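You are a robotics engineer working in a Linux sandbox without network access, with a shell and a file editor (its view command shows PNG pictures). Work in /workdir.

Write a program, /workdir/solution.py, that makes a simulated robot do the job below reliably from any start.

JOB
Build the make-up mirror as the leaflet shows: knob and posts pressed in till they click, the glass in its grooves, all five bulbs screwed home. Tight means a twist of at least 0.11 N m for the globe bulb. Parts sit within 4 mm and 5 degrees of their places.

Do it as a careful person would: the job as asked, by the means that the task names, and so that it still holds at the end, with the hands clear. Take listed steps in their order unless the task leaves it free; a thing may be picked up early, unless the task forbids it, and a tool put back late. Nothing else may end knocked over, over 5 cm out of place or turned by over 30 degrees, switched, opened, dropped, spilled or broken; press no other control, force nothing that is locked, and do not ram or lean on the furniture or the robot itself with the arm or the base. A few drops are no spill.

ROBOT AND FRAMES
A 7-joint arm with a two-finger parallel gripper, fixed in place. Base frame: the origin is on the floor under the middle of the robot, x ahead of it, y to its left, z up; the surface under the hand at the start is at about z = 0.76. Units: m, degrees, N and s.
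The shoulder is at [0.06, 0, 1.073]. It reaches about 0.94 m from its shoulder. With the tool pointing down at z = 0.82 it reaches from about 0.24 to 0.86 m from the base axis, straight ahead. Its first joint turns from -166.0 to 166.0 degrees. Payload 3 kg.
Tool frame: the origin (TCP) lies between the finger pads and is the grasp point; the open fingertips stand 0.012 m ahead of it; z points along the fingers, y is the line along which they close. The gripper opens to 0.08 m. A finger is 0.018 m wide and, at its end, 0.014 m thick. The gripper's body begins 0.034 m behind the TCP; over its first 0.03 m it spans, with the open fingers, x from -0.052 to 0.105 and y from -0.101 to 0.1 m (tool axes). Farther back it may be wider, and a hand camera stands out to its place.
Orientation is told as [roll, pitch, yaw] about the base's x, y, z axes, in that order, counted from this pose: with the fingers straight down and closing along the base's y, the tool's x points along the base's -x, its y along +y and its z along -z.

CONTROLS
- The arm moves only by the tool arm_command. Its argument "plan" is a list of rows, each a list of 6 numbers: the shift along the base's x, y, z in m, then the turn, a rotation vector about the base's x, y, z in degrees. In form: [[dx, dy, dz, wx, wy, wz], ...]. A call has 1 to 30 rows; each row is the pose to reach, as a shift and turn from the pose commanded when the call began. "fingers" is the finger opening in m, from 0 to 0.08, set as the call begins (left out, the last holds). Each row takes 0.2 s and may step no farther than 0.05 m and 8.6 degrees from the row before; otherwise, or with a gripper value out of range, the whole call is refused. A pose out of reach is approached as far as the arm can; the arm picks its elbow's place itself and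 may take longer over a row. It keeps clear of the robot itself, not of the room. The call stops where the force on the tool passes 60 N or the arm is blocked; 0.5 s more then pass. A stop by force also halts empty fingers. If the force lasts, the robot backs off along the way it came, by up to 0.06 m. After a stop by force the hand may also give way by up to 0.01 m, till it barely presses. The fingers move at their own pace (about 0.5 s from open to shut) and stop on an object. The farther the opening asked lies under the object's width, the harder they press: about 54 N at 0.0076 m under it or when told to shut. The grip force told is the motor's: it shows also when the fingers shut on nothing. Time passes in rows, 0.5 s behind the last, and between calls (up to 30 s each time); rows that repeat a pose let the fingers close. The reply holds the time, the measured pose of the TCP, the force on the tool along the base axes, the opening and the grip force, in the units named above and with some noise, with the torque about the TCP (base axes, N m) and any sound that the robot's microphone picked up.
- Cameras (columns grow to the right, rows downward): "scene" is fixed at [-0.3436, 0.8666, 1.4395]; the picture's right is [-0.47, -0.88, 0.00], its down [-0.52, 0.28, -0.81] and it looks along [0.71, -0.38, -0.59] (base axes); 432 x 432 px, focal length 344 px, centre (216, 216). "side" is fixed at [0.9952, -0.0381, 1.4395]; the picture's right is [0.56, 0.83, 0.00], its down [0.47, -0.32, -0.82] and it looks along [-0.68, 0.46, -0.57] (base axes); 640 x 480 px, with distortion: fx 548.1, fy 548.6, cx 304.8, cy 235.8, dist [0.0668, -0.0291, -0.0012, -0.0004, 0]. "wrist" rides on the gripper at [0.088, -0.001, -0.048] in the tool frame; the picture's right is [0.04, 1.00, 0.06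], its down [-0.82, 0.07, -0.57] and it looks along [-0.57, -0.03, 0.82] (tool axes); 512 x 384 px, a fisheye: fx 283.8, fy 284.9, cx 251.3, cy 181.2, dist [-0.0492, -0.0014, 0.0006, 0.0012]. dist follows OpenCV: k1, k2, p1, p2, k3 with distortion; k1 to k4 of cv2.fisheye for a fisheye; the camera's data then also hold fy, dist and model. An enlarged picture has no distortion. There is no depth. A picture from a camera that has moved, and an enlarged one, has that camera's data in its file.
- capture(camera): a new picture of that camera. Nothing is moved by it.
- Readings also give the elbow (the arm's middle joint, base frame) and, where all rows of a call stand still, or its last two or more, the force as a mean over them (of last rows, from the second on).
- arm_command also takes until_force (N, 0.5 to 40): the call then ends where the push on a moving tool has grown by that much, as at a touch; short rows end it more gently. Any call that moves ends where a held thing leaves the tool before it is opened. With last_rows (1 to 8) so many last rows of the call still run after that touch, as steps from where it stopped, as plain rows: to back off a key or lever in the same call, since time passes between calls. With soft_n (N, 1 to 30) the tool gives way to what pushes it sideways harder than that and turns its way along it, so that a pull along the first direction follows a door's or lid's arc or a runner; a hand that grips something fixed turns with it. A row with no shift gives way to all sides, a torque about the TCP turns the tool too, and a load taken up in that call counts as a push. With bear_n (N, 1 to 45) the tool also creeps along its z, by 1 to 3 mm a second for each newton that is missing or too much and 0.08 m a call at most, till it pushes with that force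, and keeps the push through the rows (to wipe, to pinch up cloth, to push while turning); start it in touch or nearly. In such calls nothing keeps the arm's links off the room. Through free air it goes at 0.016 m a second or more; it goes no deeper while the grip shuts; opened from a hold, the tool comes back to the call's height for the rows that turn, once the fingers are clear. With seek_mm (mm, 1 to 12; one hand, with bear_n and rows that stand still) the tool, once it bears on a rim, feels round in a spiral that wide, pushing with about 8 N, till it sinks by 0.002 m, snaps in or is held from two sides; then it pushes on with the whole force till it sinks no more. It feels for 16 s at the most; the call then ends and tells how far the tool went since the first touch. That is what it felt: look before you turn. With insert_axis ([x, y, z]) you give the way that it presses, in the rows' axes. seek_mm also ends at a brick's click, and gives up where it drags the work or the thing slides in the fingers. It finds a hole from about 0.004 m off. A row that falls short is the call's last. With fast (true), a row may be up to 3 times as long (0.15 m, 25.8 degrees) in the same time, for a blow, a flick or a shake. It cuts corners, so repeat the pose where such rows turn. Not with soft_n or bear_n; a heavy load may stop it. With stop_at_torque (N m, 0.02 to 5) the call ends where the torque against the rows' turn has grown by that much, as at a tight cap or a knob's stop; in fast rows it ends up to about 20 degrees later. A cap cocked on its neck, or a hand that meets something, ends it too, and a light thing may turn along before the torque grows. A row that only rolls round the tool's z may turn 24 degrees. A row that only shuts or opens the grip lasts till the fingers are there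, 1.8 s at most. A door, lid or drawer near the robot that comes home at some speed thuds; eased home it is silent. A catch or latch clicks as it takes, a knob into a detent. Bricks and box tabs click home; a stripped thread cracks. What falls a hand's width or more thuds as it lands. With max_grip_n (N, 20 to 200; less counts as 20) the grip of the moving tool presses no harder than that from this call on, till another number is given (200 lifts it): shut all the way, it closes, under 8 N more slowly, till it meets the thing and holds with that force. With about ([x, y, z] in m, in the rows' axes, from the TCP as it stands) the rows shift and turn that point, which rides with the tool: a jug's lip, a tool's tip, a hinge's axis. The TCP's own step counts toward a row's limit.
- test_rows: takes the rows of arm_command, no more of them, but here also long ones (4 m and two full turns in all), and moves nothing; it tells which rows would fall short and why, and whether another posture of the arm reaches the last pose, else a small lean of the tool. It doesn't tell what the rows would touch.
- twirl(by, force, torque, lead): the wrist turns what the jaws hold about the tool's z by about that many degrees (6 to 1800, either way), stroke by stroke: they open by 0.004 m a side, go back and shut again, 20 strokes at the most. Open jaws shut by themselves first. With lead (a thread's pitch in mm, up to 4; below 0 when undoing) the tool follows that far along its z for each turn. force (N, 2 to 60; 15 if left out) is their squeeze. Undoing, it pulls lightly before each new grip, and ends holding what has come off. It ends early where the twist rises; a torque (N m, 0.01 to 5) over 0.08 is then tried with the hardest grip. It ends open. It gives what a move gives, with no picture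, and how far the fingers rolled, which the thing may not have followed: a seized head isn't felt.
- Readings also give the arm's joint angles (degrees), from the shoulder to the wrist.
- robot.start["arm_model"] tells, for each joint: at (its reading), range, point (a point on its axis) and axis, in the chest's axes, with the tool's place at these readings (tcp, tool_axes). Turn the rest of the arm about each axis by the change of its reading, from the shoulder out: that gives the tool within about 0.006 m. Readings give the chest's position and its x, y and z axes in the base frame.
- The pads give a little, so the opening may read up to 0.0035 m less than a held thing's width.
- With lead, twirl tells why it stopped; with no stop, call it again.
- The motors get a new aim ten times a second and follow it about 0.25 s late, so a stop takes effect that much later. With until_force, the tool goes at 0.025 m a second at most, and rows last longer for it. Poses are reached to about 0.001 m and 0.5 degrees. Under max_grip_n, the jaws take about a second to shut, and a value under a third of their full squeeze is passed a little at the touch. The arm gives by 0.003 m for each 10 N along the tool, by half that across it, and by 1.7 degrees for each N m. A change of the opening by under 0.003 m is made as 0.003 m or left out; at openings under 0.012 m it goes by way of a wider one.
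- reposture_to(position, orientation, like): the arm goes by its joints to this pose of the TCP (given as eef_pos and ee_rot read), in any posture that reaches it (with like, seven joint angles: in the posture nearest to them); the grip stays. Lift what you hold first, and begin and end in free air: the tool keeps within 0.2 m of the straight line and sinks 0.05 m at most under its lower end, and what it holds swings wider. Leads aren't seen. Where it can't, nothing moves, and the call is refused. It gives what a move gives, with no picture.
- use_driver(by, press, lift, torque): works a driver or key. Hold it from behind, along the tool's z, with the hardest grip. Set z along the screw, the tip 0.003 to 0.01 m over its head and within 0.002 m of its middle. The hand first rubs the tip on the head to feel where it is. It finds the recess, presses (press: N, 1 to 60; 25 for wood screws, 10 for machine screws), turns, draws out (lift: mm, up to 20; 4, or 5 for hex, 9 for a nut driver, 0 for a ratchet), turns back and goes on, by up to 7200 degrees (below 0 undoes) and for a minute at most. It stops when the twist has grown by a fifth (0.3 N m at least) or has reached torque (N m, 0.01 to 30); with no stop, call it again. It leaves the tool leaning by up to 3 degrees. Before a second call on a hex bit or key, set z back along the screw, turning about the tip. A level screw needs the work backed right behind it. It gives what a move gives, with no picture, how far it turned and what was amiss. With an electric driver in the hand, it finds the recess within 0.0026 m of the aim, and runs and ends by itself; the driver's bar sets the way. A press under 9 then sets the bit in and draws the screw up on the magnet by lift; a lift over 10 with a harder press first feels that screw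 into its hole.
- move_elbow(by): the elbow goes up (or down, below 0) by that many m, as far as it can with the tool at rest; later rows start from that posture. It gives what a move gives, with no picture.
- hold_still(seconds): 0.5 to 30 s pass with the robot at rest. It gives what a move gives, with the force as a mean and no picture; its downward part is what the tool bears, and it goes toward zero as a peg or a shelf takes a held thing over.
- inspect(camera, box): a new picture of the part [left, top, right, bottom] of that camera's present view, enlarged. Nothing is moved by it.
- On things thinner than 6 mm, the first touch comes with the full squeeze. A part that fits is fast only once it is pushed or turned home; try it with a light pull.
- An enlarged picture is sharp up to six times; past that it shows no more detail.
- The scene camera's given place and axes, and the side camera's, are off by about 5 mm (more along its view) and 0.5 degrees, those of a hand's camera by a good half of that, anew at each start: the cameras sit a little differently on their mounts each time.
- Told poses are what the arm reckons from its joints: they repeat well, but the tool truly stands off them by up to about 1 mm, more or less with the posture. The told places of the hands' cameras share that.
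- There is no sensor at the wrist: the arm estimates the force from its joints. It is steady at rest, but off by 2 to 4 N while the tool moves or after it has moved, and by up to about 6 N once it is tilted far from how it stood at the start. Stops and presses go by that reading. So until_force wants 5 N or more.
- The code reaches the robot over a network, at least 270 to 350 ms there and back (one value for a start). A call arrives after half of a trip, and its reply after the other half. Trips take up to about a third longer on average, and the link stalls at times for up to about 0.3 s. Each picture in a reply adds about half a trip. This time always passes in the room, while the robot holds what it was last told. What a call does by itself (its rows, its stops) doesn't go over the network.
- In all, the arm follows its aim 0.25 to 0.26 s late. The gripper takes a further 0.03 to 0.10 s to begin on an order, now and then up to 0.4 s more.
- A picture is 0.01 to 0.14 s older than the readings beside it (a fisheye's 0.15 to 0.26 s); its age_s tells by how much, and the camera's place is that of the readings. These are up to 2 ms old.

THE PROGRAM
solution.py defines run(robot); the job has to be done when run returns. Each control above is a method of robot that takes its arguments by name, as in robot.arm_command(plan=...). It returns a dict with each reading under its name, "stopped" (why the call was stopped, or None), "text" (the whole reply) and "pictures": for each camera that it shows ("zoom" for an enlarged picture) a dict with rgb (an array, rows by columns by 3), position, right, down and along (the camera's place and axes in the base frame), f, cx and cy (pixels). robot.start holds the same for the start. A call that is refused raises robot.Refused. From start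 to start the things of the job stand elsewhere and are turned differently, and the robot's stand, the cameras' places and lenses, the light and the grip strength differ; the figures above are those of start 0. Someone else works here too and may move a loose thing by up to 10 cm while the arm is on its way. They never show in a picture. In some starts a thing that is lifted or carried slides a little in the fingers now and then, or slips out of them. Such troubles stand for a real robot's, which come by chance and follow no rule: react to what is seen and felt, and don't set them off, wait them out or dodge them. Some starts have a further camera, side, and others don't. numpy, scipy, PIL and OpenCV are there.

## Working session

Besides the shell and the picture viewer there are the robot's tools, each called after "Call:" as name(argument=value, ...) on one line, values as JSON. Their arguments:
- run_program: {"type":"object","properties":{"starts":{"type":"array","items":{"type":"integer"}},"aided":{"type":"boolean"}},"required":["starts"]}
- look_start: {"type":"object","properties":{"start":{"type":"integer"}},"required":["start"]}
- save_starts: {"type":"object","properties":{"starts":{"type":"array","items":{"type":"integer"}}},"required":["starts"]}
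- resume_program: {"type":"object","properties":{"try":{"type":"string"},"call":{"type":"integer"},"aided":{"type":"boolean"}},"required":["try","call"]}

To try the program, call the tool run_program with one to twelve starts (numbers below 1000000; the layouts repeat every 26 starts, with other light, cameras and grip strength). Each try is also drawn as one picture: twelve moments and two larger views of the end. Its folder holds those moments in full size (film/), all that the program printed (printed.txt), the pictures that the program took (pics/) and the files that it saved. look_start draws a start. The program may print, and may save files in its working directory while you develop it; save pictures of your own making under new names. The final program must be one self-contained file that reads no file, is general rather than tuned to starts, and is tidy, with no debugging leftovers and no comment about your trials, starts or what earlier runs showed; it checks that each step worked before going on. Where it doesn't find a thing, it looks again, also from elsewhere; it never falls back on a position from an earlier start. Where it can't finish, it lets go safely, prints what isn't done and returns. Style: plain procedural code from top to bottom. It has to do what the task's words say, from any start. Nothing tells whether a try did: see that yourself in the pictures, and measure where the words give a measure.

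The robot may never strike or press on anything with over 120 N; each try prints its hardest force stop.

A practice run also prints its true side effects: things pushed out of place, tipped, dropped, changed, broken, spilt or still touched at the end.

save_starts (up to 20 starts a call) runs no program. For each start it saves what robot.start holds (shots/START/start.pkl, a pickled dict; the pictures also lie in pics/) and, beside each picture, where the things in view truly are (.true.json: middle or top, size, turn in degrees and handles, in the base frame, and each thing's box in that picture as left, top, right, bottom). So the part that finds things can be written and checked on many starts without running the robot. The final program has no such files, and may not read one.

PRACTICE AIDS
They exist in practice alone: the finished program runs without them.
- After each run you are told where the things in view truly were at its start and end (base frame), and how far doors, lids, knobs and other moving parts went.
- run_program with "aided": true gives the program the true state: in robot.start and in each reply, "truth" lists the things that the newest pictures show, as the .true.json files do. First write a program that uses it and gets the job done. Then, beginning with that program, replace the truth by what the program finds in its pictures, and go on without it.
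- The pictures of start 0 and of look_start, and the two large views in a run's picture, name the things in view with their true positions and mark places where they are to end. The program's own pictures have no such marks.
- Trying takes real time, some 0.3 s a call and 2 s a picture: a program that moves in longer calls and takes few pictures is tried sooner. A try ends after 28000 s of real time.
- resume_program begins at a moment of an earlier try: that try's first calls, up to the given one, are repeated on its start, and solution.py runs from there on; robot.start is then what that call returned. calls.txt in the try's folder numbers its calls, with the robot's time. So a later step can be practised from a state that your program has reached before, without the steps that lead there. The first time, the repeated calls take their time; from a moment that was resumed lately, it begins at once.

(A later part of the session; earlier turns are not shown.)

```bash
cd /workdir && cat src/a_head.py src/b_arm.py src/c_cam.py
```

```text
"""Builds the make-up mirror: knob, two posts, glass, bulb rail and five bulbs.

A pose is a pair (position in m, 3 x 3 matrix of axes) in the base frame. The drawings of
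the parts are in mm; they are scaled by the kit's size, which is measured on the mirror base.
"""
import functools

import cv2
import numpy as np
from scipy import ndimage
from scipy.spatial import cKDTree
from scipy.spatial.transform import Rotation

MM = 0.001
EX, EY, EZ = np.eye(3)
LEVEL = np.eye(3)
TOOL_DOWN = np.diag([-1.0, 1.0, -1.0])
TABLE_HEIGHT = 0.76  # roughly; the true height is measured
SEATING_TORQUE, TIGHT_TORQUE = 0.06, 0.16  # N m
TRIES = 4
PARTS = ['knob', 'post 1', 'post 2', 'glass', 'rail', *(f'bulb {k}' for k in range(1, 6))]

ARM = {}    # the robot, its last readings and what it holds
KIT = {}    # the kit's size and the surroundings
PLACE = {}  # the last seen pose of each part, by name


# ------------------------------------------------------------------ geometry

def unit(vector):
    return vector / np.maximum(np.linalg.norm(vector, axis=-1, keepdims=True), 1e-12)


def length(vector):
    return float(np.linalg.norm(vector))


def turn(vector):
    """The matrix of a rotation vector in degrees."""
    return cv2.Rodrigues(np.radians(np.asarray(vector, float)))[0]


def turn_of(matrix):
    return Rotation.from_matrix(matrix).as_rotvec(degrees=True)


def swing(start, end):
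    """The shortest rotation vector that takes one direction to another."""
    across = np.cross(start, end)
    return unit(across) * np.degrees(np.arctan2(length(across), start @ end))


def heading(vector):
    return np.degrees(np.arctan2(vector[..., 1], vector[..., 0]))


def wrapped(angle, low=-180.0):
    return (angle - low) % 360 + low


def compose(outer, inner):
    return outer[0] + outer[1] @ inner[0], outer[1] @ inner[1]


def inverse(pose):
    return -pose[1].T @ pose[0], pose[1].T


def shifted(pose, shift):
    return pose[0] + shift, pose[1]


def spun(pose, yaw, point=None):
    """A pose turned about the vertical through a point, or through itself."""
    point = pose[0] if point is None else point
    return point + turn(yaw * EZ) @ (pose[0] - point), turn(yaw * EZ) @ pose[1]


def levelled(pose):
    return pose[0], turn(swing(pose[1][:, 2], EZ)) @ pose[1]


def tilt_of(direction):
    return np.degrees(np.arccos(np.clip(direction[..., 2], -1, 1)))


def on_part(pose, points):
    """Points of a part's drawing, in the base frame."""
    return pose[0] + np.asarray(points, float) @ pose[1].T * (KIT['scale'] * MM)


def tool_axes(yaw, pitch=0.0, roll=0.0):
    return turn(yaw * EZ) @ turn(pitch * EY) @ turn(roll * EX) @ TOOL_DOWN


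def grid(*ranges):
    return np.stack(np.meshgrid(*ranges, indexing='ij'), axis=-1).astype(float)
# ------------------------------------------------------------------ arm

def note(reply, aim=None):
    """Keeps a reply's readings. Tells whether the call ran to its end."""
    roll, pitch, yaw = reply['ee_rot']
    pose = np.array(reply['eef_pos']), tool_axes(yaw, pitch, roll)
    whole = not reply['stopped'] and 'out of reach' not in reply['text']
    ARM.update(pose=pose, aim=pose, width=reply['width'], force=np.array(reply['ft_force']),
               torque=np.array(reply['ft_torque']), joints=np.array(reply['joint angles']))
    ARM['heard'] += str(reply.get('heard', ''))
    if aim is not None and whole:
        error = pose[0] - aim[0]
        twist = turn_of(pose[1] @ aim[1].T)
        loaded = length(ARM['force']) > 8
        share = 0.0 if loaded else 0.3 if length(error) < 1.5 * MM and length(twist) < 1 else 1.0
        ARM['aim'] = aim[0] + share * error, turn(share * twist) @ aim[1]
    return whole


def as_rows(poses):
    position, axes = ARM['aim']
    return [np.r_[p - position, turn_of(r @ axes.T)].tolist() for p, r in poses]


def follow(poses, **options):
    for first in range(0, len(poses), 20):
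        part = poses[first:first + 20]
        if not note(ARM['robot'].arm_command(plan=as_rows(part), **options), part[-1]):
            return False
    return True


def set_fingers(width, squeeze=200):
    follow([ARM['aim']], fingers=float(width), max_grip_n=squeeze)


def linkage(angles):
    """The joints' points and axes and the tool's pose, for rows of joint angles."""
    model = ARM['model']
    axes, shift = np.tile(LEVEL, (len(angles), 1, 1)), np.tile(ARM['chest'], (len(angles), 1))
    points, spins = [], []
    for joint in range(7):
        points.append(axes @ model['point'][joint] + shift)
        spins.append(axes @ model['axis'][joint])
        change = angles[:, joint, None] - model['at'][joint]
        step = Rotation.from_rotvec(spins[-1] * change, degrees=True).as_matrix()
        axes, shift = step @ axes, np.einsum('nij,nj->ni', step, shift - points[-1]) + points[-1]
    return (np.stack(points, 1), np.stack(spins, 1),
            axes @ model['tcp'] + shift, axes @ model['tool_axes'].T)


def postures(poses):
    """Elbow-up joint angles for tool poses, and the degrees left to the nearest limit."""
    positions, axes = (np.array(part) for part in zip(*poses))
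    angles = np.tile([0.0, 15, 0, 115, 0, 50, 0], (len(poses), 1))
    angles[:, 0] = heading(positions - ARM['shoulder'])
    upright = axes @ TOOL_DOWN
    yaw = np.degrees(np.arctan2(upright[:, 1, 0] - upright[:, 0, 1],
                                upright[:, 0, 0] + upright[:, 1, 1]))
    angles[:, 6] = wrapped(angles[:, 0] - yaw, -225)
    for _ in range(25):
        points, spins, tcp, tool = linkage(angles)
        error = np.hstack([positions - tcp, 0.3 * np.radians(turn_of(axes @ tool.swapaxes(1, 2)))])
        effect = np.concatenate([np.cross(spins, tcp[:, None] - points), 0.3 * spins], axis=2)
        damped = effect.swapaxes(1, 2) @ effect + 2e-4 * np.eye(6)
        change = np.degrees(effect @ np.linalg.solve(damped, error[..., None]))[..., 0]
        angles += change / np.maximum(1, np.abs(change).max(1, keepdims=True) / 15)
    low, high = ARM['model']['range'].T.copy()
    low[3] = 34  # the elbow is straight a little below this
    slack = np.minimum(angles - low, high - angles).min(1)
    return angles, np.where(np.abs(error).max(1) < MM, slack, -99)


def path(start, end, step=0.04, eased=True):
    """Poses along a straight line, rolling the way round that the last joint allows."""
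    angles = postures([start, end])[0]
    if start is ARM['aim']:
        angles[0] = ARM['joints']
    sweep = wrapped(heading(end[0] - ARM['shoulder']) - heading(start[0] - ARM['shoulder']))
    lean = swing(start[1][:, 2], end[1][:, 2])
    roll = turn_of((turn(lean) @ start[1]).T @ end[1])[2]
    roll = wrapped(roll, angles[1, 6] - angles[0, 6] - sweep - 180)
    rows = max(length(end[0] - start[0]) / step, np.hypot(length(lean), roll) / 8)
    count = max(1, int(np.ceil(rows * (1.5 if eased else 1))))
    shares = np.arange(1, count + 1) / count
    if eased:
        shares = shares ** 2 * (3 - 2 * shares)
    return [(start[0] + s * (end[0] - start[0]), turn(s * lean) @ start[1] @ turn(s * roll * EZ))
            for s in shares]


def raise_elbow():
    """Brings the arm back to the posture that is planned with, in steps that leave the tool at rest."""
    aim = ARM['aim']
    wanted = postures([aim])[0][0]
    angles = Rotation.from_matrix(aim[1] @ TOOL_DOWN).as_euler('xyz', degrees=True)
    steps = round(np.abs(wanted - ARM['joints']).max() / 14)
    for like in np.linspace(ARM['joints'], wanted, steps + 1)[1:]:
        try:
            note(ARM['robot'].reposture_to(position=aim[0].tolist(), orientation=angles.tolist(),
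                                           like=like.tolist()), aim)
        except ARM['robot'].Refused:
            print('   reposture refused', ARM['joints'], wanted)  #D
            return


def glide(pose, step=0.04):
    return follow(path(ARM['aim'], pose, step))


def creep(pose, step=0.004, force=6):
    """Goes slowly toward a pose. Tells whether it got there without touching anything."""
    return follow(path(ARM['aim'], pose, step, eased=False), until_force=force)


def within_reach(pose):
    """The pose, drawn in or out and turned about the vertical as far as the arm needs it."""
    outward = unit((pose[0] - ARM['shoulder']) * [1, 1, 0])
    changes = grid(np.arange(-15, 8) * 0.02, [0, -25, 25, -50, 50]).reshape(-1, 2)
    changes = changes[np.argsort(np.abs(changes) @ [1, 0.001])]
    poses = [(pose[0] + shift * outward, turn(yaw * EZ) @ pose[1]) for shift, yaw in changes]
    return poses[np.argmax(np.minimum(postures(poses)[1], 12))]
# ------------------------------------------------------------------ cameras

def hand_blocks(width):
    """The fingers and the hand as boxes in the tool frame: middle and half sizes in mm."""
    half = width / MM / 2
    blocks = [block for side in (-1, 1) for block in (
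        ([0, side * (half + 7.2), 2.5], [9.2, 7.2, 9.2]),
        ([0, side * (half + 14.5), -10], [10, 5, 4]),
        ([0, side * (half + 19), -24], [10.5, 6.5, 10]))]
    blocks += [([0, 0, -46], [23, 101, 12]), ([0, 0, -82], [31, 103, 24]),
               ([-41, 0, -64], [12, 18, 19]),
               (ARM['camera'][0] / MM + [8, 0, -14], [19, 22, 17]), ([56, 0, -80], [26, 8, 14])]
    return np.array(blocks, float)


def hand_screens(tool):
    """The boxes that ride on the hand and hide things from its camera; what it holds comes last."""
    screens = [(tool[0] + tool[1] @ middle, tool[1], half + 0.5 * MM)
               for middle, half in hand_blocks(ARM['width'])[:7] * MM]
    if ARM['held']:
        screens.append(box_of(ARM['held'], compose(tool, ARM['grip'])))
    return screens


def make_view(picture, on_hand=True):
    left, _, right = np.linalg.svd(np.array([picture[k] for k in ('right', 'down', 'along')]).T)
    return {'rgb': picture['rgb'], 'tone': np.sqrt(picture['rgb'].astype(np.float32) + 8),
            'told': (np.array(picture['position']), left @ right), 'on_hand': on_hand,
            'focal': np.array([picture['f'], picture.get('fy', picture['f'])]),
            'centre': np.array([picture['cx'], picture['cy']]) - 0.5,
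            'model': picture.get('model'), 'dist': picture.get('dist'),
            'screens': hand_screens(ARM['pose']) if on_hand else []}


def view_from(tool):
    """The hand camera's data as they would be at a pose of the tool."""
    return dict(ARM['lens'], told=compose(tool, ARM['camera']), screens=hand_screens(tool))


def eye_of(view):
    """The camera's pose, with the error of the hand camera's mount taken out."""
    mount = ARM['mount'] * view['on_hand']
    return compose(view['told'], (mount[:3] * MM, turn(mount[3:])))


def lens_gain(view, square):
    terms = {'fisheye': 4, 'radial': 2}.get(view['model'], 0)
    return 1 + sum(view['dist'][k] * square ** (k + 1) for k in range(terms))


def project(view, points):
    eye, axes = eye_of(view)
    local = (points - eye) @ axes
    off_axis = np.hypot(local[..., 0], local[..., 1]) + 1e-12
    if view['model'] == 'fisheye':
        spread = np.arctan2(off_axis, local[..., 2])
    else:
        spread = np.minimum(off_axis / np.maximum(local[..., 2], 1e-6), 1.6 if view['model'] else 1e3)
    gain = spread * lens_gain(view, spread ** 2) / off_axis
    return local[..., :2] * gain[..., None] * view['focal'] + view['centre']


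def in_picture(view, pixels, border=3):
    return np.all((pixels >= border) & (pixels < np.array(view['rgb'].shape[1::-1]) - 1 - border), -1)


def sample(image, pixels, blend=cv2.INTER_LINEAR):
    return cv2.remap(image, pixels.astype(np.float32), None, blend, borderMode=cv2.BORDER_REPLICATE)


def in_sight(view, points, screens=()):
    """Which points lie in the picture, hidden neither by the hand nor by the given boxes."""
    eye = eye_of(view)[0]
    seen = in_picture(view, project(view, points))
    for middle, axes, half in [*view['screens'], *screens]:
        start, way = (eye - middle) @ axes, (points - eye) @ axes + 1e-12
        near, far = (-half - start) / way, (half - start) / way
        enters, leaves = np.minimum(near, far).max(-1), np.maximum(near, far).min(-1)
        seen &= ~((enters < leaves) & (enters < 1) & (leaves > 0))
    return seen


def wide_view(camera='wrist'):
    return make_view(ARM['robot'].capture(camera=camera)['pictures'][camera], camera == 'wrist')


def close_view(point, radius):
    """An enlarged picture of the hand camera round a point."""
    lens = view_from(ARM['pose'])
    size = np.array(lens['rgb'].shape[1::-1])
    half = np.clip(lens['focal'][0] * np.arctan(radius / length(point - eye_of(lens)[0])), 30, 170)
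    middle = np.clip(project(lens, point), half, size - half)
    box = [int(value) for value in np.r_[middle - half, middle + half]]
    return make_view(ARM['robot'].inspect(camera='wrist', box=box)['pictures']['zoom'])


def wake(robot):
    """Takes in the robot's state at the start."""
    start = robot.start
    for table in (ARM, KIT, PLACE):
        table.clear()
    model = {key: np.array(value, float) for key, value in start['arm_model'].items()}
    chest = np.array(start['chest position'])
    ARM.update(robot=robot, model=model, chest=chest, shoulder=chest + model['point'][0],
               mount=np.zeros(6), heard='', held=None)
    KIT.update(scale=1.0, room=np.zeros((0, 3)), fitted={'base': np.zeros(3)}, fast={'base'})
    note(start)
    picture = start['pictures']['wrist']
    told = np.array(picture['position']), np.array([picture[k] for k in ('right', 'down', 'along')]).T
    ARM['camera'] = compose(inverse(ARM['pose']), told)
    ARM['lens'] = make_view(picture)
```

```bash
cd /workdir && cat src/d_parts.py src/e_fit.py src/f_move.py
```

```text
# ------------------------------------------------------------------ drawings of the parts
# A drawing lists the edges that show from an eye's place: rows of a point and a direction.

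BOARD = np.array([387.5, 151.0, 6.0])      # half length, half width, height
BASE = np.array([122.7, 51.0, 28.7])
POST = np.array([9.5, 11.45, 155.0])
GLASS = np.array([84.85, 1.9, 120.0])
RAIL = np.array([130.2, 19.86, 21.3])
KNOB = np.array([12.3, 12.3, 18.3])
HOLES = np.array([[-89.7, 20.9, BASE[2]], [89.7, 20.9, BASE[2]]])
SHAFT = np.array([0, -30.1, BASE[2] + 11.45])
SOCKETS = np.array([[56.56 * k, 0, 36.2] for k in range(-2, 3)])
GLOBE = 16.95                              # its radius; a bulb is drawn round its middle
THREAD = 5.9                               # how far a bulb sinks as it is screwed in
SEATS = {'knob': [[*SHAFT[:2], BASE[2]]], 'post': HOLES - 20.7 * EZ, 'glass': [HOLES.mean(0)],
         'rail': [[0, 20.9, 151.9]], 'bulb': SOCKETS + [0, 20.9, 151.9 + 30.5]}  # on the base
HOLDERS = ([([x, y, 7.2], [15, 15, 7.2]) for x, y in ((180, 0), (255, 0), (331, 0), (255, 81), (331, 81))]
           + [([x, 81, 6], [19, 21, 6]) for x in (-175, 175)]
           + [([x, -38, 11], [7.5, 12.5, 11]) for x in (-331, -218)])  # on the board: middle, half sizes
CLIPS = np.array([-274.3, -38, 0])         # the middle between the two that are for the glass


def line(start, end, spacing):
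    start, way = np.array(start, float), np.subtract(end, start)
    count = max(2, round(length(way) / spacing))
    shares = (np.arange(count)[:, None] + 0.5) / count
    return np.hstack([start + shares * way, np.tile(unit(way), (count, 1))])


def rectangle(middle, half_x, half_y, spacing, inset=0.5):
    sides = [(half_y * EY, (half_x - inset) * EX), (half_x * EX, (half_y - inset) * EY)]
    return np.vstack([line(middle + sign * out - along, middle + sign * out + along, spacing)
                      for out, along in sides for sign in (-1, 1)])


def ring(middle, radius, count, axis=EZ):
    first = unit(np.cross(axis, [0.6, 0.8, 0.013]))
    angles = np.arange(count)[:, None] * 2 * np.pi / count
    out = np.cos(angles) * first + np.sin(angles) * np.cross(axis, first)
    return np.hstack([middle + radius * out, np.cross(axis, out)])


def ball(eye, middle, radius, count):
    share = min(radius / length(eye - middle), 0.9)
    return ring(middle + (eye - middle) * share ** 2, radius * np.sqrt(1 - share ** 2), count,
                unit(eye - middle))


def drum(eye, foot, foot_radius, height, top_radius, count):
    """The outline of an upright cylinder or cone."""
    side, top = unit(np.cross(EZ, eye - foot + 1e-6)), foot + height * EZ
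    edges = [line(foot + sign * foot_radius * side, top + sign * top_radius * side, 1.5)
             for sign in (-1, 1)]
    for middle, radius, end in ((foot, foot_radius, -1), (top, top_radius, 1)):
        rim = ring(middle, radius, count)
        near = ((rim[:, :3] - middle) * (eye - rim[:, :3])).sum(1) > 0
        edges.append(rim[near != (end * (eye - middle)[2] > 0)])
    return np.vstack(edges)


def block(eye, size, rounding, spacing):
    """The outline of a block with rounded edges."""
    edges = rectangle(0 * EZ, size[0] - rounding, size[1] - rounding, spacing, 3)
    out = np.abs(edges[:, [4, 3, 5]]) * np.sign(edges[:, :3])
    near = ((eye - edges[:, :3]) * out).sum(1) > rounding
    edges[:, 2] = np.where(near, rounding, size[2] - rounding)
    grazed = unit(np.cross(edges[:, 3:], edges[:, :3] - eye))
    edges[:, :3] += rounding * grazed * np.sign((grazed * out).sum(1, keepdims=True))
    return edges


def board_edges(eye):
    return rectangle(-1.3 * EZ, *BOARD[:2], 8, 25)


def base_edges(eye):
    holes = [rectangle(hole - deep * EZ, 10.88 - less, 12.8 - less, 2)
             for hole in HOLES for deep, less in ((0, 0), (1.33, 1.14))]
    return np.vstack([block(eye, BASE, 3.5, 4), *holes, ring(SHAFT, 1.9, 8),
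                      ring(SHAFT - 1.13 * EZ, 2.8, 12)])


def clips_edges(eye):
    return np.vstack([rectangle(middle, 7.05, 4.7, 1.5, 1)
                      for middle in grid([-56.55, 56.55], [-7.65, 7.65], [22]).reshape(-1, 3)])


def knob_edges(eye):
    body = drum(eye, 0 * EZ, 12.1, 16.2, 12.1, 40)
    from_above = eye[2] > 1.7 * length(eye[:2])
    return np.vstack([ring(KNOB[2] * EZ, 10.85, 40), body[from_above | (body[:, 2] < 16)]])


def post_edges(eye):
    half_x, half_y, top = POST
    edges = [rectangle(np.array([0, sign * 7.14, top - deep]), half_x - less, 4.31 - less, 1.5)
             for sign in (-1, 1) for deep, less in ((0, 1.6), (2.63, 0))]
    for x, y in grid([-half_x, half_x], [-half_y, -2.83, 2.83, half_y]).reshape(-1, 2):
        if (eye[0] - x) * x > 0 or (abs(y) == half_y and (eye[1] - y) * y > 0):
            edges.append(line([x, y, 24], [x, y, top - 3], 6))
    return np.vstack(edges)


def held_post_edges(eye):
    foot = np.vstack([rectangle(sign * 7.14 * EY, POST[0], 4.31, 0.7, 1) for sign in (-1, 1)])
    outer = np.sign(foot[:, :2]) * (np.abs(foot[:, :2]) > POST[:2] - 0.1)
    return np.vstack([post_edges(eye), foot[outer @ eye[:2] > 20]])


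def glass_edges(eye):
    half_x, half_y, top = GLASS
    near_x, near_y = np.sign(eye[:2]) * GLASS[:2]
    if abs(eye[1]) < 10 and length(eye) < 400:  # edge on: both sides of its bevels, and its two ends
        edges = [line([x, -1.2, z], [x, 1.2, z], 0.2) for x, z in ((near_x, 0.5), (-near_x * 0.99, top))]
        for y, less in ((-1.83, 0.3), (-1.5, 0), (1.5, 0), (1.83, 0.3)):
            corner = [near_x * (1 - less / half_x), y, top - less]
            edges += [line([-near_x, y, corner[2]], corner, 6), line([corner[0], y, 0], corner, 6)]
        return np.vstack(edges)
    edges = [rectangle(top * EZ, half_x, half_y, 4), line([-half_x, near_y, 0], [half_x, near_y, 0], 6)]
    for x, y in grid([-half_x, half_x], [-half_y, half_y]).reshape(-1, 2):
        if (eye[0] - x) * x > 0 or y == near_y:
            edges.append(line([x, y, 0], [x, y, top], 4))
    return np.vstack(edges)


def rail_edges(eye):
    edges = [block(eye, RAIL, 2.9, 4)]
    for socket in SOCKETS:
        steep = unit(eye - socket)[2]
        if steep > 0.25:
            edges += [ring(socket - deep * EZ, radius, 20)
                      for deep, radius in ((0, 10.83), (0, 7.6), (1.05, 6.74))]
        if steep < 0.6:
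            edges.append(drum(eye, socket - 14.9 * EZ, 10.83, 14.9, 10.83, 20))
    return np.vstack(edges)


def globe_edges(eye):
    return ball(eye, 0 * EZ, GLOBE, 60)


def bulb_edges(eye):
    globe, tip, rim = globe_edges(eye), ball(eye, -32.2 * EZ, 6.07, 32), ring(-24.8 * EZ, 9.0, 48)
    neck, cap = drum(eye, -24.8 * EZ, 9.0, 10.5, 9.96, 4), drum(eye, -33 * EZ, 6.0, 8, 6.0, 4)
    side, slope = unit(np.cross(EZ, eye)), (eye[2] + 24.8) / length(eye[:2])
    bare = cap[:, 2] < -24.8 - 6.7 * slope
    clear = (rim[:, :2] @ eye[:2] > 0) | ((slope < -0.05) & (np.abs(rim[:, :3] @ side) > 6.6))
    stem = np.vstack([neck[neck[:, 5] > 0.5], rim[clear], cap[bare & (cap[:, 5] > 0.5)], tip[tip[:, 2] < -32.2]])
    way = unit(stem[:, :3] - eye)
    behind = (np.linalg.norm(np.cross(way, eye), axis=1) < GLOBE + 0.3) & (stem[:, :3] @ eye < 0)
    covered = (np.abs(globe[:, :3] @ side) < 10) & (globe[:, 2] < -11)
    return np.vstack([globe[~covered], stem[~behind]])


DRAWINGS = {'base': base_edges, 'knob': knob_edges, 'post': post_edges, 'glass': glass_edges,
            'rail': rail_edges, 'bulb': bulb_edges, 'clips': clips_edges}
SIZES = {'base': BASE, 'knob': KNOB, 'post': POST, 'glass': GLASS, 'rail': RAIL}


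def kind_of(name):
    return name.split()[0]


def box_of(name, pose):
    """A part as a box: middle, axes and half sizes."""
    if kind_of(name) == 'bulb':
        return on_part(pose, -11 * EZ), pose[1], np.array([13, 13, 27]) * MM
    half = SIZES[kind_of(name)] * [1, 1, 0.5]
    return on_part(pose, half[2] * EZ), pose[1], half * KIT['scale'] * MM


def screens_but(*names):
    return [box_of(name, pose) for name, pose in PLACE.items()
            if name not in ('board', ARM['held'], *names)]


def box_skin(middle, half, spacing=4):
    points = grid(*(np.linspace(-h, h, int(2 * h / spacing) + 2) for h in half)).reshape(-1, 3)
    return middle + points[(np.abs(points) == half)[:, :2].any(1) | (points[:, 2] == half[2])]


def round_skin(middle, heights, radii):
    return np.vstack([ring(middle + z * EZ, np.interp(z, heights, radii), 20)[:, :3]
                      for z in np.linspace(heights[0], heights[-1], 2 + int(np.ptp(heights) / 3))])


@functools.cache
def skin_of(kind):
    """Points all over a part's surface."""
    if kind == 'board':
        return np.vstack([rectangle(-EZ, *BOARD[:2], 6)[:, :3], *(box_skin(*holder) for holder in HOLDERS)])
    if kind == 'bulb':
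        return round_skin(0 * EZ, [-38, -26, -25, -14, -9, -3, 3, 9, 14, 17],
                          [6, 6, 9, 10, 14.4, 16.8, 16.8, 14.4, 9.6, 3])
    if kind == 'knob':
        return round_skin(0 * EZ, [0, KNOB[2]], KNOB[:2])
    half = SIZES[kind] * [1, 1, 0.5]
    skin = [box_skin(half[2] * EZ, half, 5 if kind == 'rail' else 7)]
    if kind == 'rail':
        skin += [round_skin(socket, [-6, 0], [11, 11]) for socket in SOCKETS]
    return np.vstack(skin)
# ------------------------------------------------------------------ fitting drawings to pictures

def edges_in(view, drawing, pose, screens):
    edges = drawing((eye_of(view)[0] - pose[0]) @ pose[1] / (KIT['scale'] * MM))
    points, ways = on_part(pose, edges[:, :3]), edges[:, 3:] @ pose[1].T
    seen = in_sight(view, points, screens)
    return points[seen], ways[seen]


def search_edges(view, points, ways, reach):
    """Looks across each edge, reach mm to either side, for the nearest clear one in the picture.

    Gives the directions of the search, the offsets found and a pixel's size in mm, and how
    clear each find is, from 0 to 1.
    """
    sides = unit(np.cross(ways, points - eye_of(view)[0]))
    pixels = project(view, points)
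    along = unit(project(view, points + 0.1 * MM * ways) - pixels)
    across = along[:, ::-1] * [-1, 1]
    gain = ((project(view, points + MM * sides) - pixels) * across).sum(1)
    span = np.maximum(reach * np.abs(gain), 2.0)
    count = int(min(50, np.ceil(2 * np.median(span))))
    shares = np.linspace(-1, 1, 2 * count + 1)
    spots = pixels[:, None] + (shares * span[:, None])[..., None] * across[:, None]
    stride = np.maximum(0.8, span / count)[:, None]
    step = sum(sign * sample(view['tone'], spots + (stride * (sign * across + k * along))[:, None],
                             cv2.INTER_CUBIC) for sign in (-1, 1) for k in (-2, 0, 2))
    step = np.linalg.norm(step, axis=2) / 3
    before, here, after = step[:, :-2], step[:, 1:-1], step[:, 2:]
    merit = ((here >= before) & (here > after)) * here / (here + 1) * np.exp(-shares[1:-1] ** 2)
    best = np.arange(len(points)), merit.argmax(1)
    finer = 0.5 * (before - after)[best] / np.minimum((before + after - 2 * here)[best], -1e-6)
    offsets = (shares[1:-1][best[1]] + np.clip(finer, -1, 1) / count) * span / gain
    return sides, offsets, 1 / np.abs(gain), (merit[best] > 0) * np.clip((here[best] - 0.25) / 0.6, 0, 1)


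def fit(views, drawing, pose, play, reaches=(3, 2, 1.5, 1, 0.7, 0.5), pivot=None, screens=(),
        calibrate=False):
    """Moves a drawing onto its edges in the pictures. Gives its pose and the share that matches.

    play tells how far it may shift (mm) and turn (degrees) along the pivot's axes. With
    calibrate, the kit's size and the error of the camera's mount are found as well.
    """
    centre, axes = pivot or (pose[0], LEVEL)
    play = np.r_[play, calibrate * np.array([0.03, 3, 3, 3, 0.3, 0.3, 0.3])] + 1e-9
    moved = np.r_[np.zeros(7), calibrate * ARM['mount']] / play
    match = 0.0
    for reach in reaches:
        rows = []
        for view in views:
            points, ways = edges_in(view, drawing, pose, screens)
            if len(points) < 8:
                continue
            sides, offsets, grain, clear = search_edges(view, points, ways, reach)
            eye, eye_axes = eye_of(view)
            rows.append(np.c_[sides @ axes, np.radians(np.cross(points - centre, sides)) @ axes / MM,
                              (sides * (points - pose[0])).sum(1) / MM, -sides @ eye_axes,
                              -np.radians(np.cross(points - eye, sides)) @ eye_axes / MM,
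                              offsets, grain, clear])
        if not rows:
            return pose, 0.0
        rows = np.vstack(rows)
        effect, (offsets, grain, clear) = rows[:, :13] * play, rows[:, 13:].T
        change = np.zeros(13)
        for _ in range(6):
            miss = (effect @ change - offsets) / (0.3 * np.maximum(reach, 1.5 * grain))
            weighted = effect.T * clear / (1 + miss ** 2) / (0.25 + grain ** 2)
            change = np.linalg.solve(weighted @ effect + np.eye(13), weighted @ offsets - moved)
        match = np.mean(clear * np.exp(-((effect @ change - offsets) / (0.3 + 0.6 * grain)) ** 2))
        moved += change
        change *= play
        spin = turn(axes @ change[3:6])
        pose = centre + spin @ (pose[0] - centre) + axes @ change[:3] * MM, spin @ pose[1]
        centre = centre + axes @ change[:3] * MM
        KIT['scale'] *= 1 + change[6]
        ARM['mount'] = ARM['mount'] + change[7:]
    return pose, float(match)


def best_of(finds):
    return max(finds, key=lambda found: found[1])


def ranked(views, drawing, finds, screens):
    """The finds by how many edges match beyond chance, so that none wins by hiding its edges."""
    counts = [sum(len(edges_in(view, drawing, pose, screens)[0]) for view in views) for pose, _ in finds]
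    return [finds[k] for k in np.argsort([(0.35 - found[1]) * count for found, count in zip(finds, counts)])]
# ------------------------------------------------------------------ keeping clear

def obstacles(*skipped):
    skins = [on_part(pose, skin_of(kind_of(name))) for name, pose in PLACE.items()
             if name not in (ARM['held'], *skipped)]
    return cKDTree(np.vstack([KIT['room'], *skins]))


def box_gaps(points, middles, halves):
    """For each box, the distance to the nearest point; below zero where one lies inside."""
    if not len(points):
        return np.full(len(middles), np.inf)
    over = np.abs(points[:, None] - middles) - halves
    return (np.linalg.norm(np.maximum(over, 0), axis=2) + np.minimum(over.max(2), 0)).min(0)


def beside_board(points):
    """How far points lie outside the board's outline, in mm."""
    local = (points - PLACE['board'][0]) @ PLACE['board'][1] / (KIT['scale'] * MM)
    return (np.abs(local[..., :2]) - BOARD[:2]).max(-1)


def floor_at(point):
    return PLACE['board'][0][2] - BOARD[2] * MM * (beside_board(point) > 0)


def leeway(poses, widths, around, laden=False):
    """For each tool pose the room that is left, in mm; a joint near its limit counts alike."""
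    angles, slack = postures(poses)
    joints, spins, tcp, tool = linkage(angles)
    forearm = joints[:, 3] - joints[:, 5]
    balls = [(tcp - 0.13 * tool[:, :, 2], 58), (tcp - 0.21 * tool[:, :, 2], 62),
             (joints[:, 5] + 0.06 * spins[:, 5], 62), (joints[:, 5] - 0.06 * spins[:, 5], 62),
             (joints[:, 5], 66), (joints[:, 5] + forearm / 3, 85), (joints[:, 5] + forearm / 1.5, 85)]
    room = np.min([around.query(middle, distance_upper_bound=0.15)[0] / MM - radius
                   for middle, radius in balls], axis=0)
    room = np.minimum(room, np.minimum(2 * slack - 6, 30))
    for index in np.flatnonzero(room > 0):
        position, axes = poses[index]
        middles, halves = hand_blocks(np.broadcast_to(widths, len(poses))[index]).swapaxes(0, 1)
        spare = np.where(np.arange(len(middles)) < 6, 0, 4)
        lowest = (position[2] - floor_at(position)) / MM + middles @ axes[2] - halves @ np.abs(axes[2])
        points = (around.data - position) @ axes / MM
        points = points[(np.abs(points - [30, 0, -48]) < [120, 133, 90]).all(1)]
        by_fingers = points[(np.abs(points[:, 0]) < 40) & (np.abs(points[:, 1]) < 80)]
        gaps = np.r_[box_gaps(by_fingers, middles[:6], halves[:6]),
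                     box_gaps(points[points[:, 2] < -5], middles[6:], halves[6:])]
        room[index] = min(room[index], (gaps - spare).min(), 3 * (lowest - 2 * spare - 0.7).min())
        if laden:
            middle, box_axes, half = box_of(ARM['held'], compose(poses[index], ARM['grip']))
            room[index] = min(room[index], box_gaps((around.data - middle) @ box_axes, [0], [half])[0] / MM)
    return room


def travel(goal):
    """Goes to a pose in free air, straight or over the things in between."""
    start, around, laden = ARM['aim'], obstacles(), bool(ARM['held'])
    wanted = min(25, leeway([start, goal], ARM['width'], around, laden).min() - 1)
    routes = []
    for height in (None, 0.2, 0.26, 0.32, 0.38, 0.44):
        if height is None and length((goal[0] - start[0])[:2]) > 0.12:
            continue
        stops = [start, goal]
        if height:
            rises = [PLACE['board'][0][2] + height - end[0][2] for end in stops]
            stops[1:1] = [within_reach(shifted(end, rise * EZ))
                          for end, rise in zip(stops, rises) if rise > 0.01]
        legs = list(zip(stops, stops[1:]))
        checked = [pose for leg in legs for pose in path(*leg, 0.015, eased=False)]
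        routes.append((leeway(checked, ARM['width'], around, laden).min(), legs))
        if routes[-1][0] >= wanted:
            break
    room, legs = max(routes, key=lambda route: route[0])
    if room < wanted: print('   travel: room %.1f wanted %.1f' % (room, wanted))  #D
    if room < min(wanted, 2):
        raise RuntimeError('there is no clear way')
    for _, stop in legs:
        if not glide(stop):
            raise RuntimeError('the arm was stopped on its way')
        raise_elbow()


def go_and_see(name, points, axes, distance):
    """Brings the camera to where it sees these points of a part, with the tool's axes and the
    distance as near to the given ones as it can."""
    points = np.reshape(points, (-1, 3))
    middle, screens = points.mean(0), screens_but(name)
    upright = turn(swing(axes[:, 2], -EZ)) @ axes
    outward = turn(20 * np.cross(-EZ, unit(middle - ARM['shoulder'])))
    poses, costs = [], []
    for number, gaze in enumerate([[0, -32, 0], [0, -16, 0], *([aside, -30, 0] for aside in (15, -15, 38, -38))]):
        for yaw, farther in grid(range(-180, 180, 20), [0, 0.05, 0.1, 0.17]).reshape(-1, 2):
            sight, turned = ARM['camera'][0] + (distance + farther) * turn(gaze)[:, 2], turn(yaw * EZ)
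            for rank, tool in enumerate((turned @ axes, turned @ upright, outward @ turned @ upright)):
                poses.append((middle - tool @ sight, tool))
                hidden = 1 - in_sight(view_from(poses[-1]), points, screens).mean()
                costs.append(abs(yaw) / 40 + farther * 25 + (number > 0) * 0.4 + rank * 0.7 + 8 * hidden)
    around = obstacles()
    for batch in np.array_split(np.argsort(costs), 18):
        for index, room in zip(batch, leeway([poses[k] for k in batch], ARM['width'], around,
                                             bool(ARM['held']))):
            if room > 15:
                return travel(poses[index])
    raise RuntimeError(f'there is no place to see the {name} from')
```

```bash
cd /workdir && cat src/g_find.py
```

```text
# ------------------------------------------------------------------ finding things

def tealness(rgb):
    red, green, blue = np.moveaxis(rgb.astype(np.float32), -1, 0)
    return (np.minimum(green, 1.15 * blue) - red) / (green + red + 20)


def rough_board(views):
    """Where the teal board lies, with its y away from the robot, or None."""
    step = 8 * MM
    ground = grid(np.arange(-0.6, 1.3, step), np.arange(-1.3, 1.3, step), [TABLE_HEIGHT])[:, :, 0]
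    teal = np.zeros(ground.shape[:2], np.float32)
    for view in views:
        shade = np.clip(sample(tealness(view['rgb']), project(view, ground)), -0.1, 0.1)
        teal += shade * in_sight(view, ground) / 0.1
    spots = grid(np.arange(-58, 59), np.arange(-58, 59), [0])[:, :, 0] * step / MM
    within_reach = np.linalg.norm(ground[..., :2], axis=-1) < 0.9
    found = []
    for yaw in range(0, 180, 2):
        outside = (np.abs(spots @ turn(yaw * EZ))[..., :2] - BOARD[:2]).max(-1)
        inner, outer = (outside < 0) & (outside > -40), (outside > 0) & (outside < 40)
        match = cv2.filter2D(teal, -1, inner / inner.sum() - outer / outer.sum()) * within_reach
        found.append((match.max(), yaw, ground.reshape(-1, 3)[match.argmax()]))
    match, yaw, middle = max(found)
    away = turn(yaw * EZ)[:, 1] @ middle > 0
    return (middle, turn((yaw if away else yaw - 180) * EZ)) if match > 0.7 else None


def edge_map(views, points, screens):
    """The edges that the pictures show on a level plane: two layers for the run of the level
    ones, and one for those that stand upright."""
    total, weights = 0, 0.7
    for view in views:
        steep = unit(eye_of(view)[0] - points)[..., 2]
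        tables = (project(view, points), in_sight(view, points, screens) * np.clip(steep, 0, 1) ** 2,
                  unit(np.dstack(np.gradient(steep))))
        pixels, weight, rays = (cv2.resize(table.astype(np.float32), None, fx=5, fy=5) for table in tables)
        tone = cv2.GaussianBlur(sample(view['tone'], pixels), (0, 0), 0.7)
        slope = cv2.Sobel(tone, -1, 0, 1, scale=0.25) + 1j * cv2.Sobel(tone, -1, 1, 0, scale=0.25)
        run = -(slope ** 2).sum(2)
        run *= weight / (np.abs(run) + 0.3)
        upright = run * (rays[..., 0] - 1j * rays[..., 1]) ** 2
        total, weights = total + np.array([run.real, run.imag, upright.real]), weights + weight
    return ndimage.gaussian_filter(total / weights, (0, 0.8, 0.8))


def candidates(views, drawing, area, half_size, yaws, count, screens=()):
    """The upright poses in a level area at which a drawing matches best."""
    step, scale = 1.5 * MM, KIT['scale'] * MM
    ground = grid(*(np.arange(-n, n + 1) for n in np.round(np.divide(half_size, 5 * step))), [0])
    ground = area[0] + 5 * step * ground[:, :, 0] @ area[1].T
    level, upright = drawing(np.array([0.01, 0.01, 1e4])), drawing(np.array([500, 500, 1e4]))
    level, upright = level[np.abs(level[:, 5]) < 0.1], upright[np.abs(upright[:, 5]) > 0.9]
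    # An edge that runs on beyond the part's ends belongs to something else and counts against it.
    beyond = np.ptp(level[:, 0]) * np.eye(6)[0]
    votes = np.r_[np.repeat([-0.5, 1, -0.5], len(level)), np.ones(len(upright))]
    level = np.vstack([level - beyond, level, level + beyond])
    edges = np.vstack([level, upright])
    layers = np.r_[(level[:, 2].max() - level[:, 2]) // 8, -1 - upright[:, 2] // 40]
    maps = {layer: edge_map(views, ground + edges[layers == layer, 2].mean() * scale * EZ, screens)
            for layer in set(layers)}
    if len(upright):
        maps[-1] = np.mean([maps.pop(layer) for layer in set(layers[layers < 0])], axis=0)
    best, best_yaw = -1, 0
    for yaw in yaws:
        cells = np.round(edges[:, :3] @ turn(yaw * EZ).T * scale / step).astype(int)[:, :2]
        doubled, half = np.radians(2 * (heading(edges[:, 3:]) + yaw)), np.abs(cells).max(0)
        runs, match = [votes * np.cos(doubled), votes * np.sin(doubled), votes], 0
        for layer, channel in [(layer, k) for layer in maps for k in ((2,) if layer < 0 else (0, 1))]:
            stencil, chosen = np.zeros(2 * half + 1), np.maximum(layers, -1) == layer
            np.add.at(stencil, tuple((cells + half)[chosen].T), runs[channel][chosen])
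            match = match + cv2.filter2D(maps[layer][channel], -1, stencil)
        best, best_yaw = np.maximum(best, match), np.where(match > best, yaw, best_yaw)
    peaks = np.argwhere(best == ndimage.maximum_filter(best, 9))
    peaks = peaks[np.argsort(-best[tuple(peaks.T)])[:count]]
    return [compose(area, (np.r_[peak - (np.array(best.shape) - 1) / 2, 0] * step,
                           turn(best_yaw[tuple(peak)] * EZ))) for peak in peaks]


def surface_points(views):
    """Points on patterned surfaces, from pictures that were taken close to each other."""
    eye, axes = eye_of(views[0])
    spread = grid(np.linspace(-0.66, 0.66, 80), np.linspace(-0.86, 0.86, 104))[..., ::-1]
    angle = np.linalg.norm(spread, axis=-1, keepdims=True)
    rays = np.dstack([spread * np.sinc(angle / np.pi), np.cos(angle)]) @ axes.T
    patterns = [view['tone'] - cv2.GaussianBlur(view['tone'], (0, 0), 4) for view in views]
    nearness, costs = np.linspace(0.05, 4.5, 110), []
    for near in nearness:
        first, *others = (sample(pattern, cv2.resize(project(view, eye + rays / near), None, fx=4, fy=4))
                          for view, pattern in zip(views, patterns))
        costs.append(cv2.blur(sum((other - first) ** 2 for other in others).sum(2), (8, 8))[2::4, 2::4])
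    costs = np.array(costs)
    best = costs.argmin(0)
    rival = np.where(np.abs(np.arange(len(costs))[:, None, None] - best) > 4, costs, np.inf).min(0)
    contrast = cv2.blur(sum(slope ** 2 for slope in np.gradient(first, axis=(0, 1))).sum(2), (4, 4))[2::4, 2::4]
    sure = (rival > 2 * costs.min(0) + 0.02) & (contrast > 0.2 * ndimage.maximum_filter(contrast, 5))
    agree = sum(np.roll(sure, step, (0, 1)) & (np.abs(np.roll(best, step, (0, 1)) - best) <= 1)
                for step in grid(range(-1, 2), range(-1, 2)).reshape(-1, 2).astype(int))
    return (eye + rays / nearness[best][..., None])[sure & (agree >= 3)]


def colour_at(views, point, screens):
    colours = [sample(view['rgb'], project(view, point)[None, None])[0, 0]
               for view in views if in_sight(view, point, screens)]
    return np.median(colours, axis=0) if len(colours) > 1 else np.zeros(3)


def right_colour(kind, views, pose, screens):
    """Bulbs are white; the knob and the posts are brass."""
    red, green, blue = colour_at(views, box_of(kind, pose)[0], screens)
    if kind == 'bulb':
        return min(red, green, blue) > max(40, 0.68 * max(red, green, blue))
    return kind not in ('knob', 'post') or red > 1.3 * blue


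def aim_bulb(views, middle, screens):
    """A bulb's pose round its globe's middle."""
    poses = [(middle, turn(yaw * EZ) @ turn(tilt * EY)) for yaw in range(0, 360, 15) for tilt in (70, 90)]
    if middle[2] - PLACE['board'][0][2] > 28 * MM:
        poses.append((middle, LEVEL))
    for reaches, kept in (((3, 2), 5), ((2, 1.5, 1), 1)):
        finds = [fit(views, bulb_edges, pose, [0.5, 0.5, 0.5, 8, 8, 12], reaches, screens=screens)
                 for pose in poses]
        poses = [pose for pose, _ in ranked(views, bulb_edges, finds, screens)[:kept]]
    return poses[0]


def find_parts(views, kind, count):
    """The poses of so many parts of a kind on and round the board, or of fewer."""
    yaws = {'glass': range(180), 'rail': range(180), 'post': range(0, 180, 10)}.get(kind, [0])
    drawing, heights, play = DRAWINGS[kind], [0], [4, 4, 0.5, 0, 0, 5]
    if kind == 'bulb':
        drawing, heights, play = globe_edges, [12, 19, 30, 40], [5, 5, 8, 0, 0, 0]
    screens, finds = screens_but(), []
    for height in heights:
        area = on_part(PLACE['board'], [50, 30, height]), PLACE['board'][1]
        for pose in candidates(views, drawing, area, (0.6, 0.33), yaws, 24, screens):
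            turns = (0, 90) if kind == 'post' else (0,)
            finds += [fit(views, drawing, spun(pose, yaw), play, (4, 3, 2, 1.5), screens=screens)
                      for yaw in turns]
    poses = []
    for pose, match in sorted(finds, key=lambda found: -found[1]):
        apart = all(length(pose[0] - other[0]) > 0.025 for other in poses)
        if apart and len(poses) <= count and right_colour(kind, views, pose, screens): print('%s%.2f' % (kind[0] if len(poses) < count else '/', match), end=' ')  #D
        if apart and len(poses) == count and right_colour(kind, views, pose, screens): break  #D
        if len(poses) < count and match > 0.36 and apart and right_colour(kind, views, pose, screens):
            poses.append(aim_bulb(views, pose[0], screens) if kind == 'bulb' else pose)
    return poses


def move_mirror(pose):
    """Takes a new pose of the base, and moves all the fitted parts with it."""
    change = compose(pose, inverse(PLACE['base']))
    for part in KIT['fitted']:
        PLACE[part] = compose(change, PLACE[part])


def find_base(views):
    """Finds the mirror base and with it the board's height, the kit's size and the mount."""
    finds = []
    for height in range(-14, 23, 6):
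        area = shifted(PLACE['board'], height * MM * EZ)
        for pose in candidates(views, base_edges, area, (0.36, 0.27), range(-44, 45, 2), 2):
            pose, match = fit(views, base_edges, pose, [10, 10, 10, 0, 0, 3], (6, 5, 4, 3, 2, 2, 1.5),
                              calibrate=True)
            finds.append(((pose, KIT['scale'], ARM['mount']), match))
            KIT['scale'], ARM['mount'] = 1.0, np.zeros(6)
    found, match = best_of(finds)
    print('   base %.2f' % match, found[1:])  #D
    if match < 0.4:
        raise RuntimeError('the mirror base is not to be seen')
    PLACE['base'], KIT['scale'], ARM['mount'] = found


def find_board(views):
    rough = np.r_[PLACE['board'][0][:2], PLACE['base'][0][2]], PLACE['board'][1]
    PLACE['board'] = best_of(fit(views, board_edges, (on_part(rough, [*shift, 0]), rough[1]),
                                 [20, 20, 0, 0, 0, 3], (16, 12, 8, 5, 3, 2))
                             for shift in grid([-15, 0, 15], [-8, 8]).reshape(-1, 2))[0]


def calibrate(wide_views):
    """Measures the base closely from all sides, with the hand tilted each way."""
    base, views = PLACE['base'], []
    middle, yaw = on_part(base, BASE[2] * EZ), heading(base[1][:, 1])
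    for about, pitch, roll in ((175, 30, 0), (90, 10, 0), (0, 10, -28), (0, -18, 0), (0, 10, 28), (-70, 10, 0)):
        go_and_see('base', on_part(base, [*HOLES, SHAFT]), tool_axes(yaw + about, pitch, roll), 0.28)
        views.append(close_view(middle, 0.14))
    before = KIT['scale'], ARM['mount']
    pose, match = fit(views + wide_views, base_edges, base, [10, 10, 10, 0, 0, 3],
                      (4, 3, 2, 2, 1.5, 1, 1, 0.7, 0.5), screens=screens_but('base'), calibrate=True)
    print('   calibrate %.2f' % match, KIT['scale'], ARM['mount'], pose[0] * 1000)  #D
    if match < 0.45:
        KIT['scale'], ARM['mount'] = before
        raise RuntimeError('the mirror base could not be measured')
    PLACE['base'], KIT['measured'] = pose, True


def map_room(sets):
    """Notes the surfaces off the board; what rises out of the pictures is taken to go on upward."""
    points = np.vstack([surface_points(views) for views in sets])
    points = points[cKDTree(points).query(points, 5)[1]].mean(1)
    heights, beside = (points[:, 2] - PLACE['board'][0][2]) / MM, beside_board(points)
    chosen = (heights > 12) & (beside > 12) & (beside < 350)
    tall = points[chosen & (heights > 240)][::3]
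    KIT['room'] = np.vstack([points[chosen], *(tall + 0.03 * k * EZ for k in range(1, 8))])


def scan_table(offset):
    """Pictures of the work from its front, in sets of three for depth, and from its back."""
    board, sets, views = PLACE['board'], [], []
    yaw, height = heading(board[1][:, 1]), 360 if ARM['held'] else 310
    for x in (400, 180, -40, -260):
        station = within_reach((on_part(board, [x + offset, -175, height]), tool_axes(yaw, -10)))
        travel(station)
        sets.append([wide_view()])
        for shift in ([-20, 0, 45], [-50, 0, 0]):
            glide(shifted(station, board[1] @ shift * MM))
            sets[-1].append(wide_view())
    map_room(sets)
    for x in (-270, -100, 70, 240, 410):
        stations = [within_reach((on_part(board, [x + offset, y, height]), tool_axes(yaw + 180, 15)))
                    for y in (60, 30, 0, -40, -80)]
        travel(stations[np.argmax(np.minimum(leeway(stations, ARM['width'], obstacles()), 17))])
        views.append(wide_view())
    return sets, [views[0] for views in sets] + views


def find_loose_parts(views):
    loose = [name for name in PARTS if name not in KIT['fitted'] and name != ARM['held']]
    for name in loose:
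        PLACE.pop(name, None)
    for kind in ('glass', 'rail', 'post', 'bulb', 'knob'):
        names = [name for name in loose if kind_of(name) == kind]
        if names:
            PLACE.update(zip(names, find_parts(views, kind, len(names))))


def survey():
    """Looks over the whole table, each time from slightly other places, and notes all parts."""
    KIT['surveys'] = KIT.get('surveys', 0) + 1
    sets, views = scan_table((-50, 0, 50)[KIT['surveys'] % 3])
    if 'measured' in KIT:
        finds = [fit(views, base_edges, pose, [5, 5, 0, 0, 0, 3], (4, 3, 2, 1.5, 1))
                 for pose in candidates(views, base_edges, PLACE['base'], (0.3, 0.25), range(-88, 89, 2), 6)]
        move_mirror(best_of(finds)[0])
    else:
        find_base(views)
        find_board(views)
        for names in (['glass'], ['post 1', 'post 2']):
            PLACE.update(zip(names, find_parts(views, kind_of(names[0]), len(names))))
        calibrate(views)
    find_board(views)
    find_loose_parts(views)
    map_room(sets)
    parts = np.vstack([on_part(pose, skin_of(kind_of(name))) for name, pose in PLACE.items()])
    KIT['room'] = KIT['room'][cKDTree(parts).query(KIT['room'])[0] > 18 * MM]
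```

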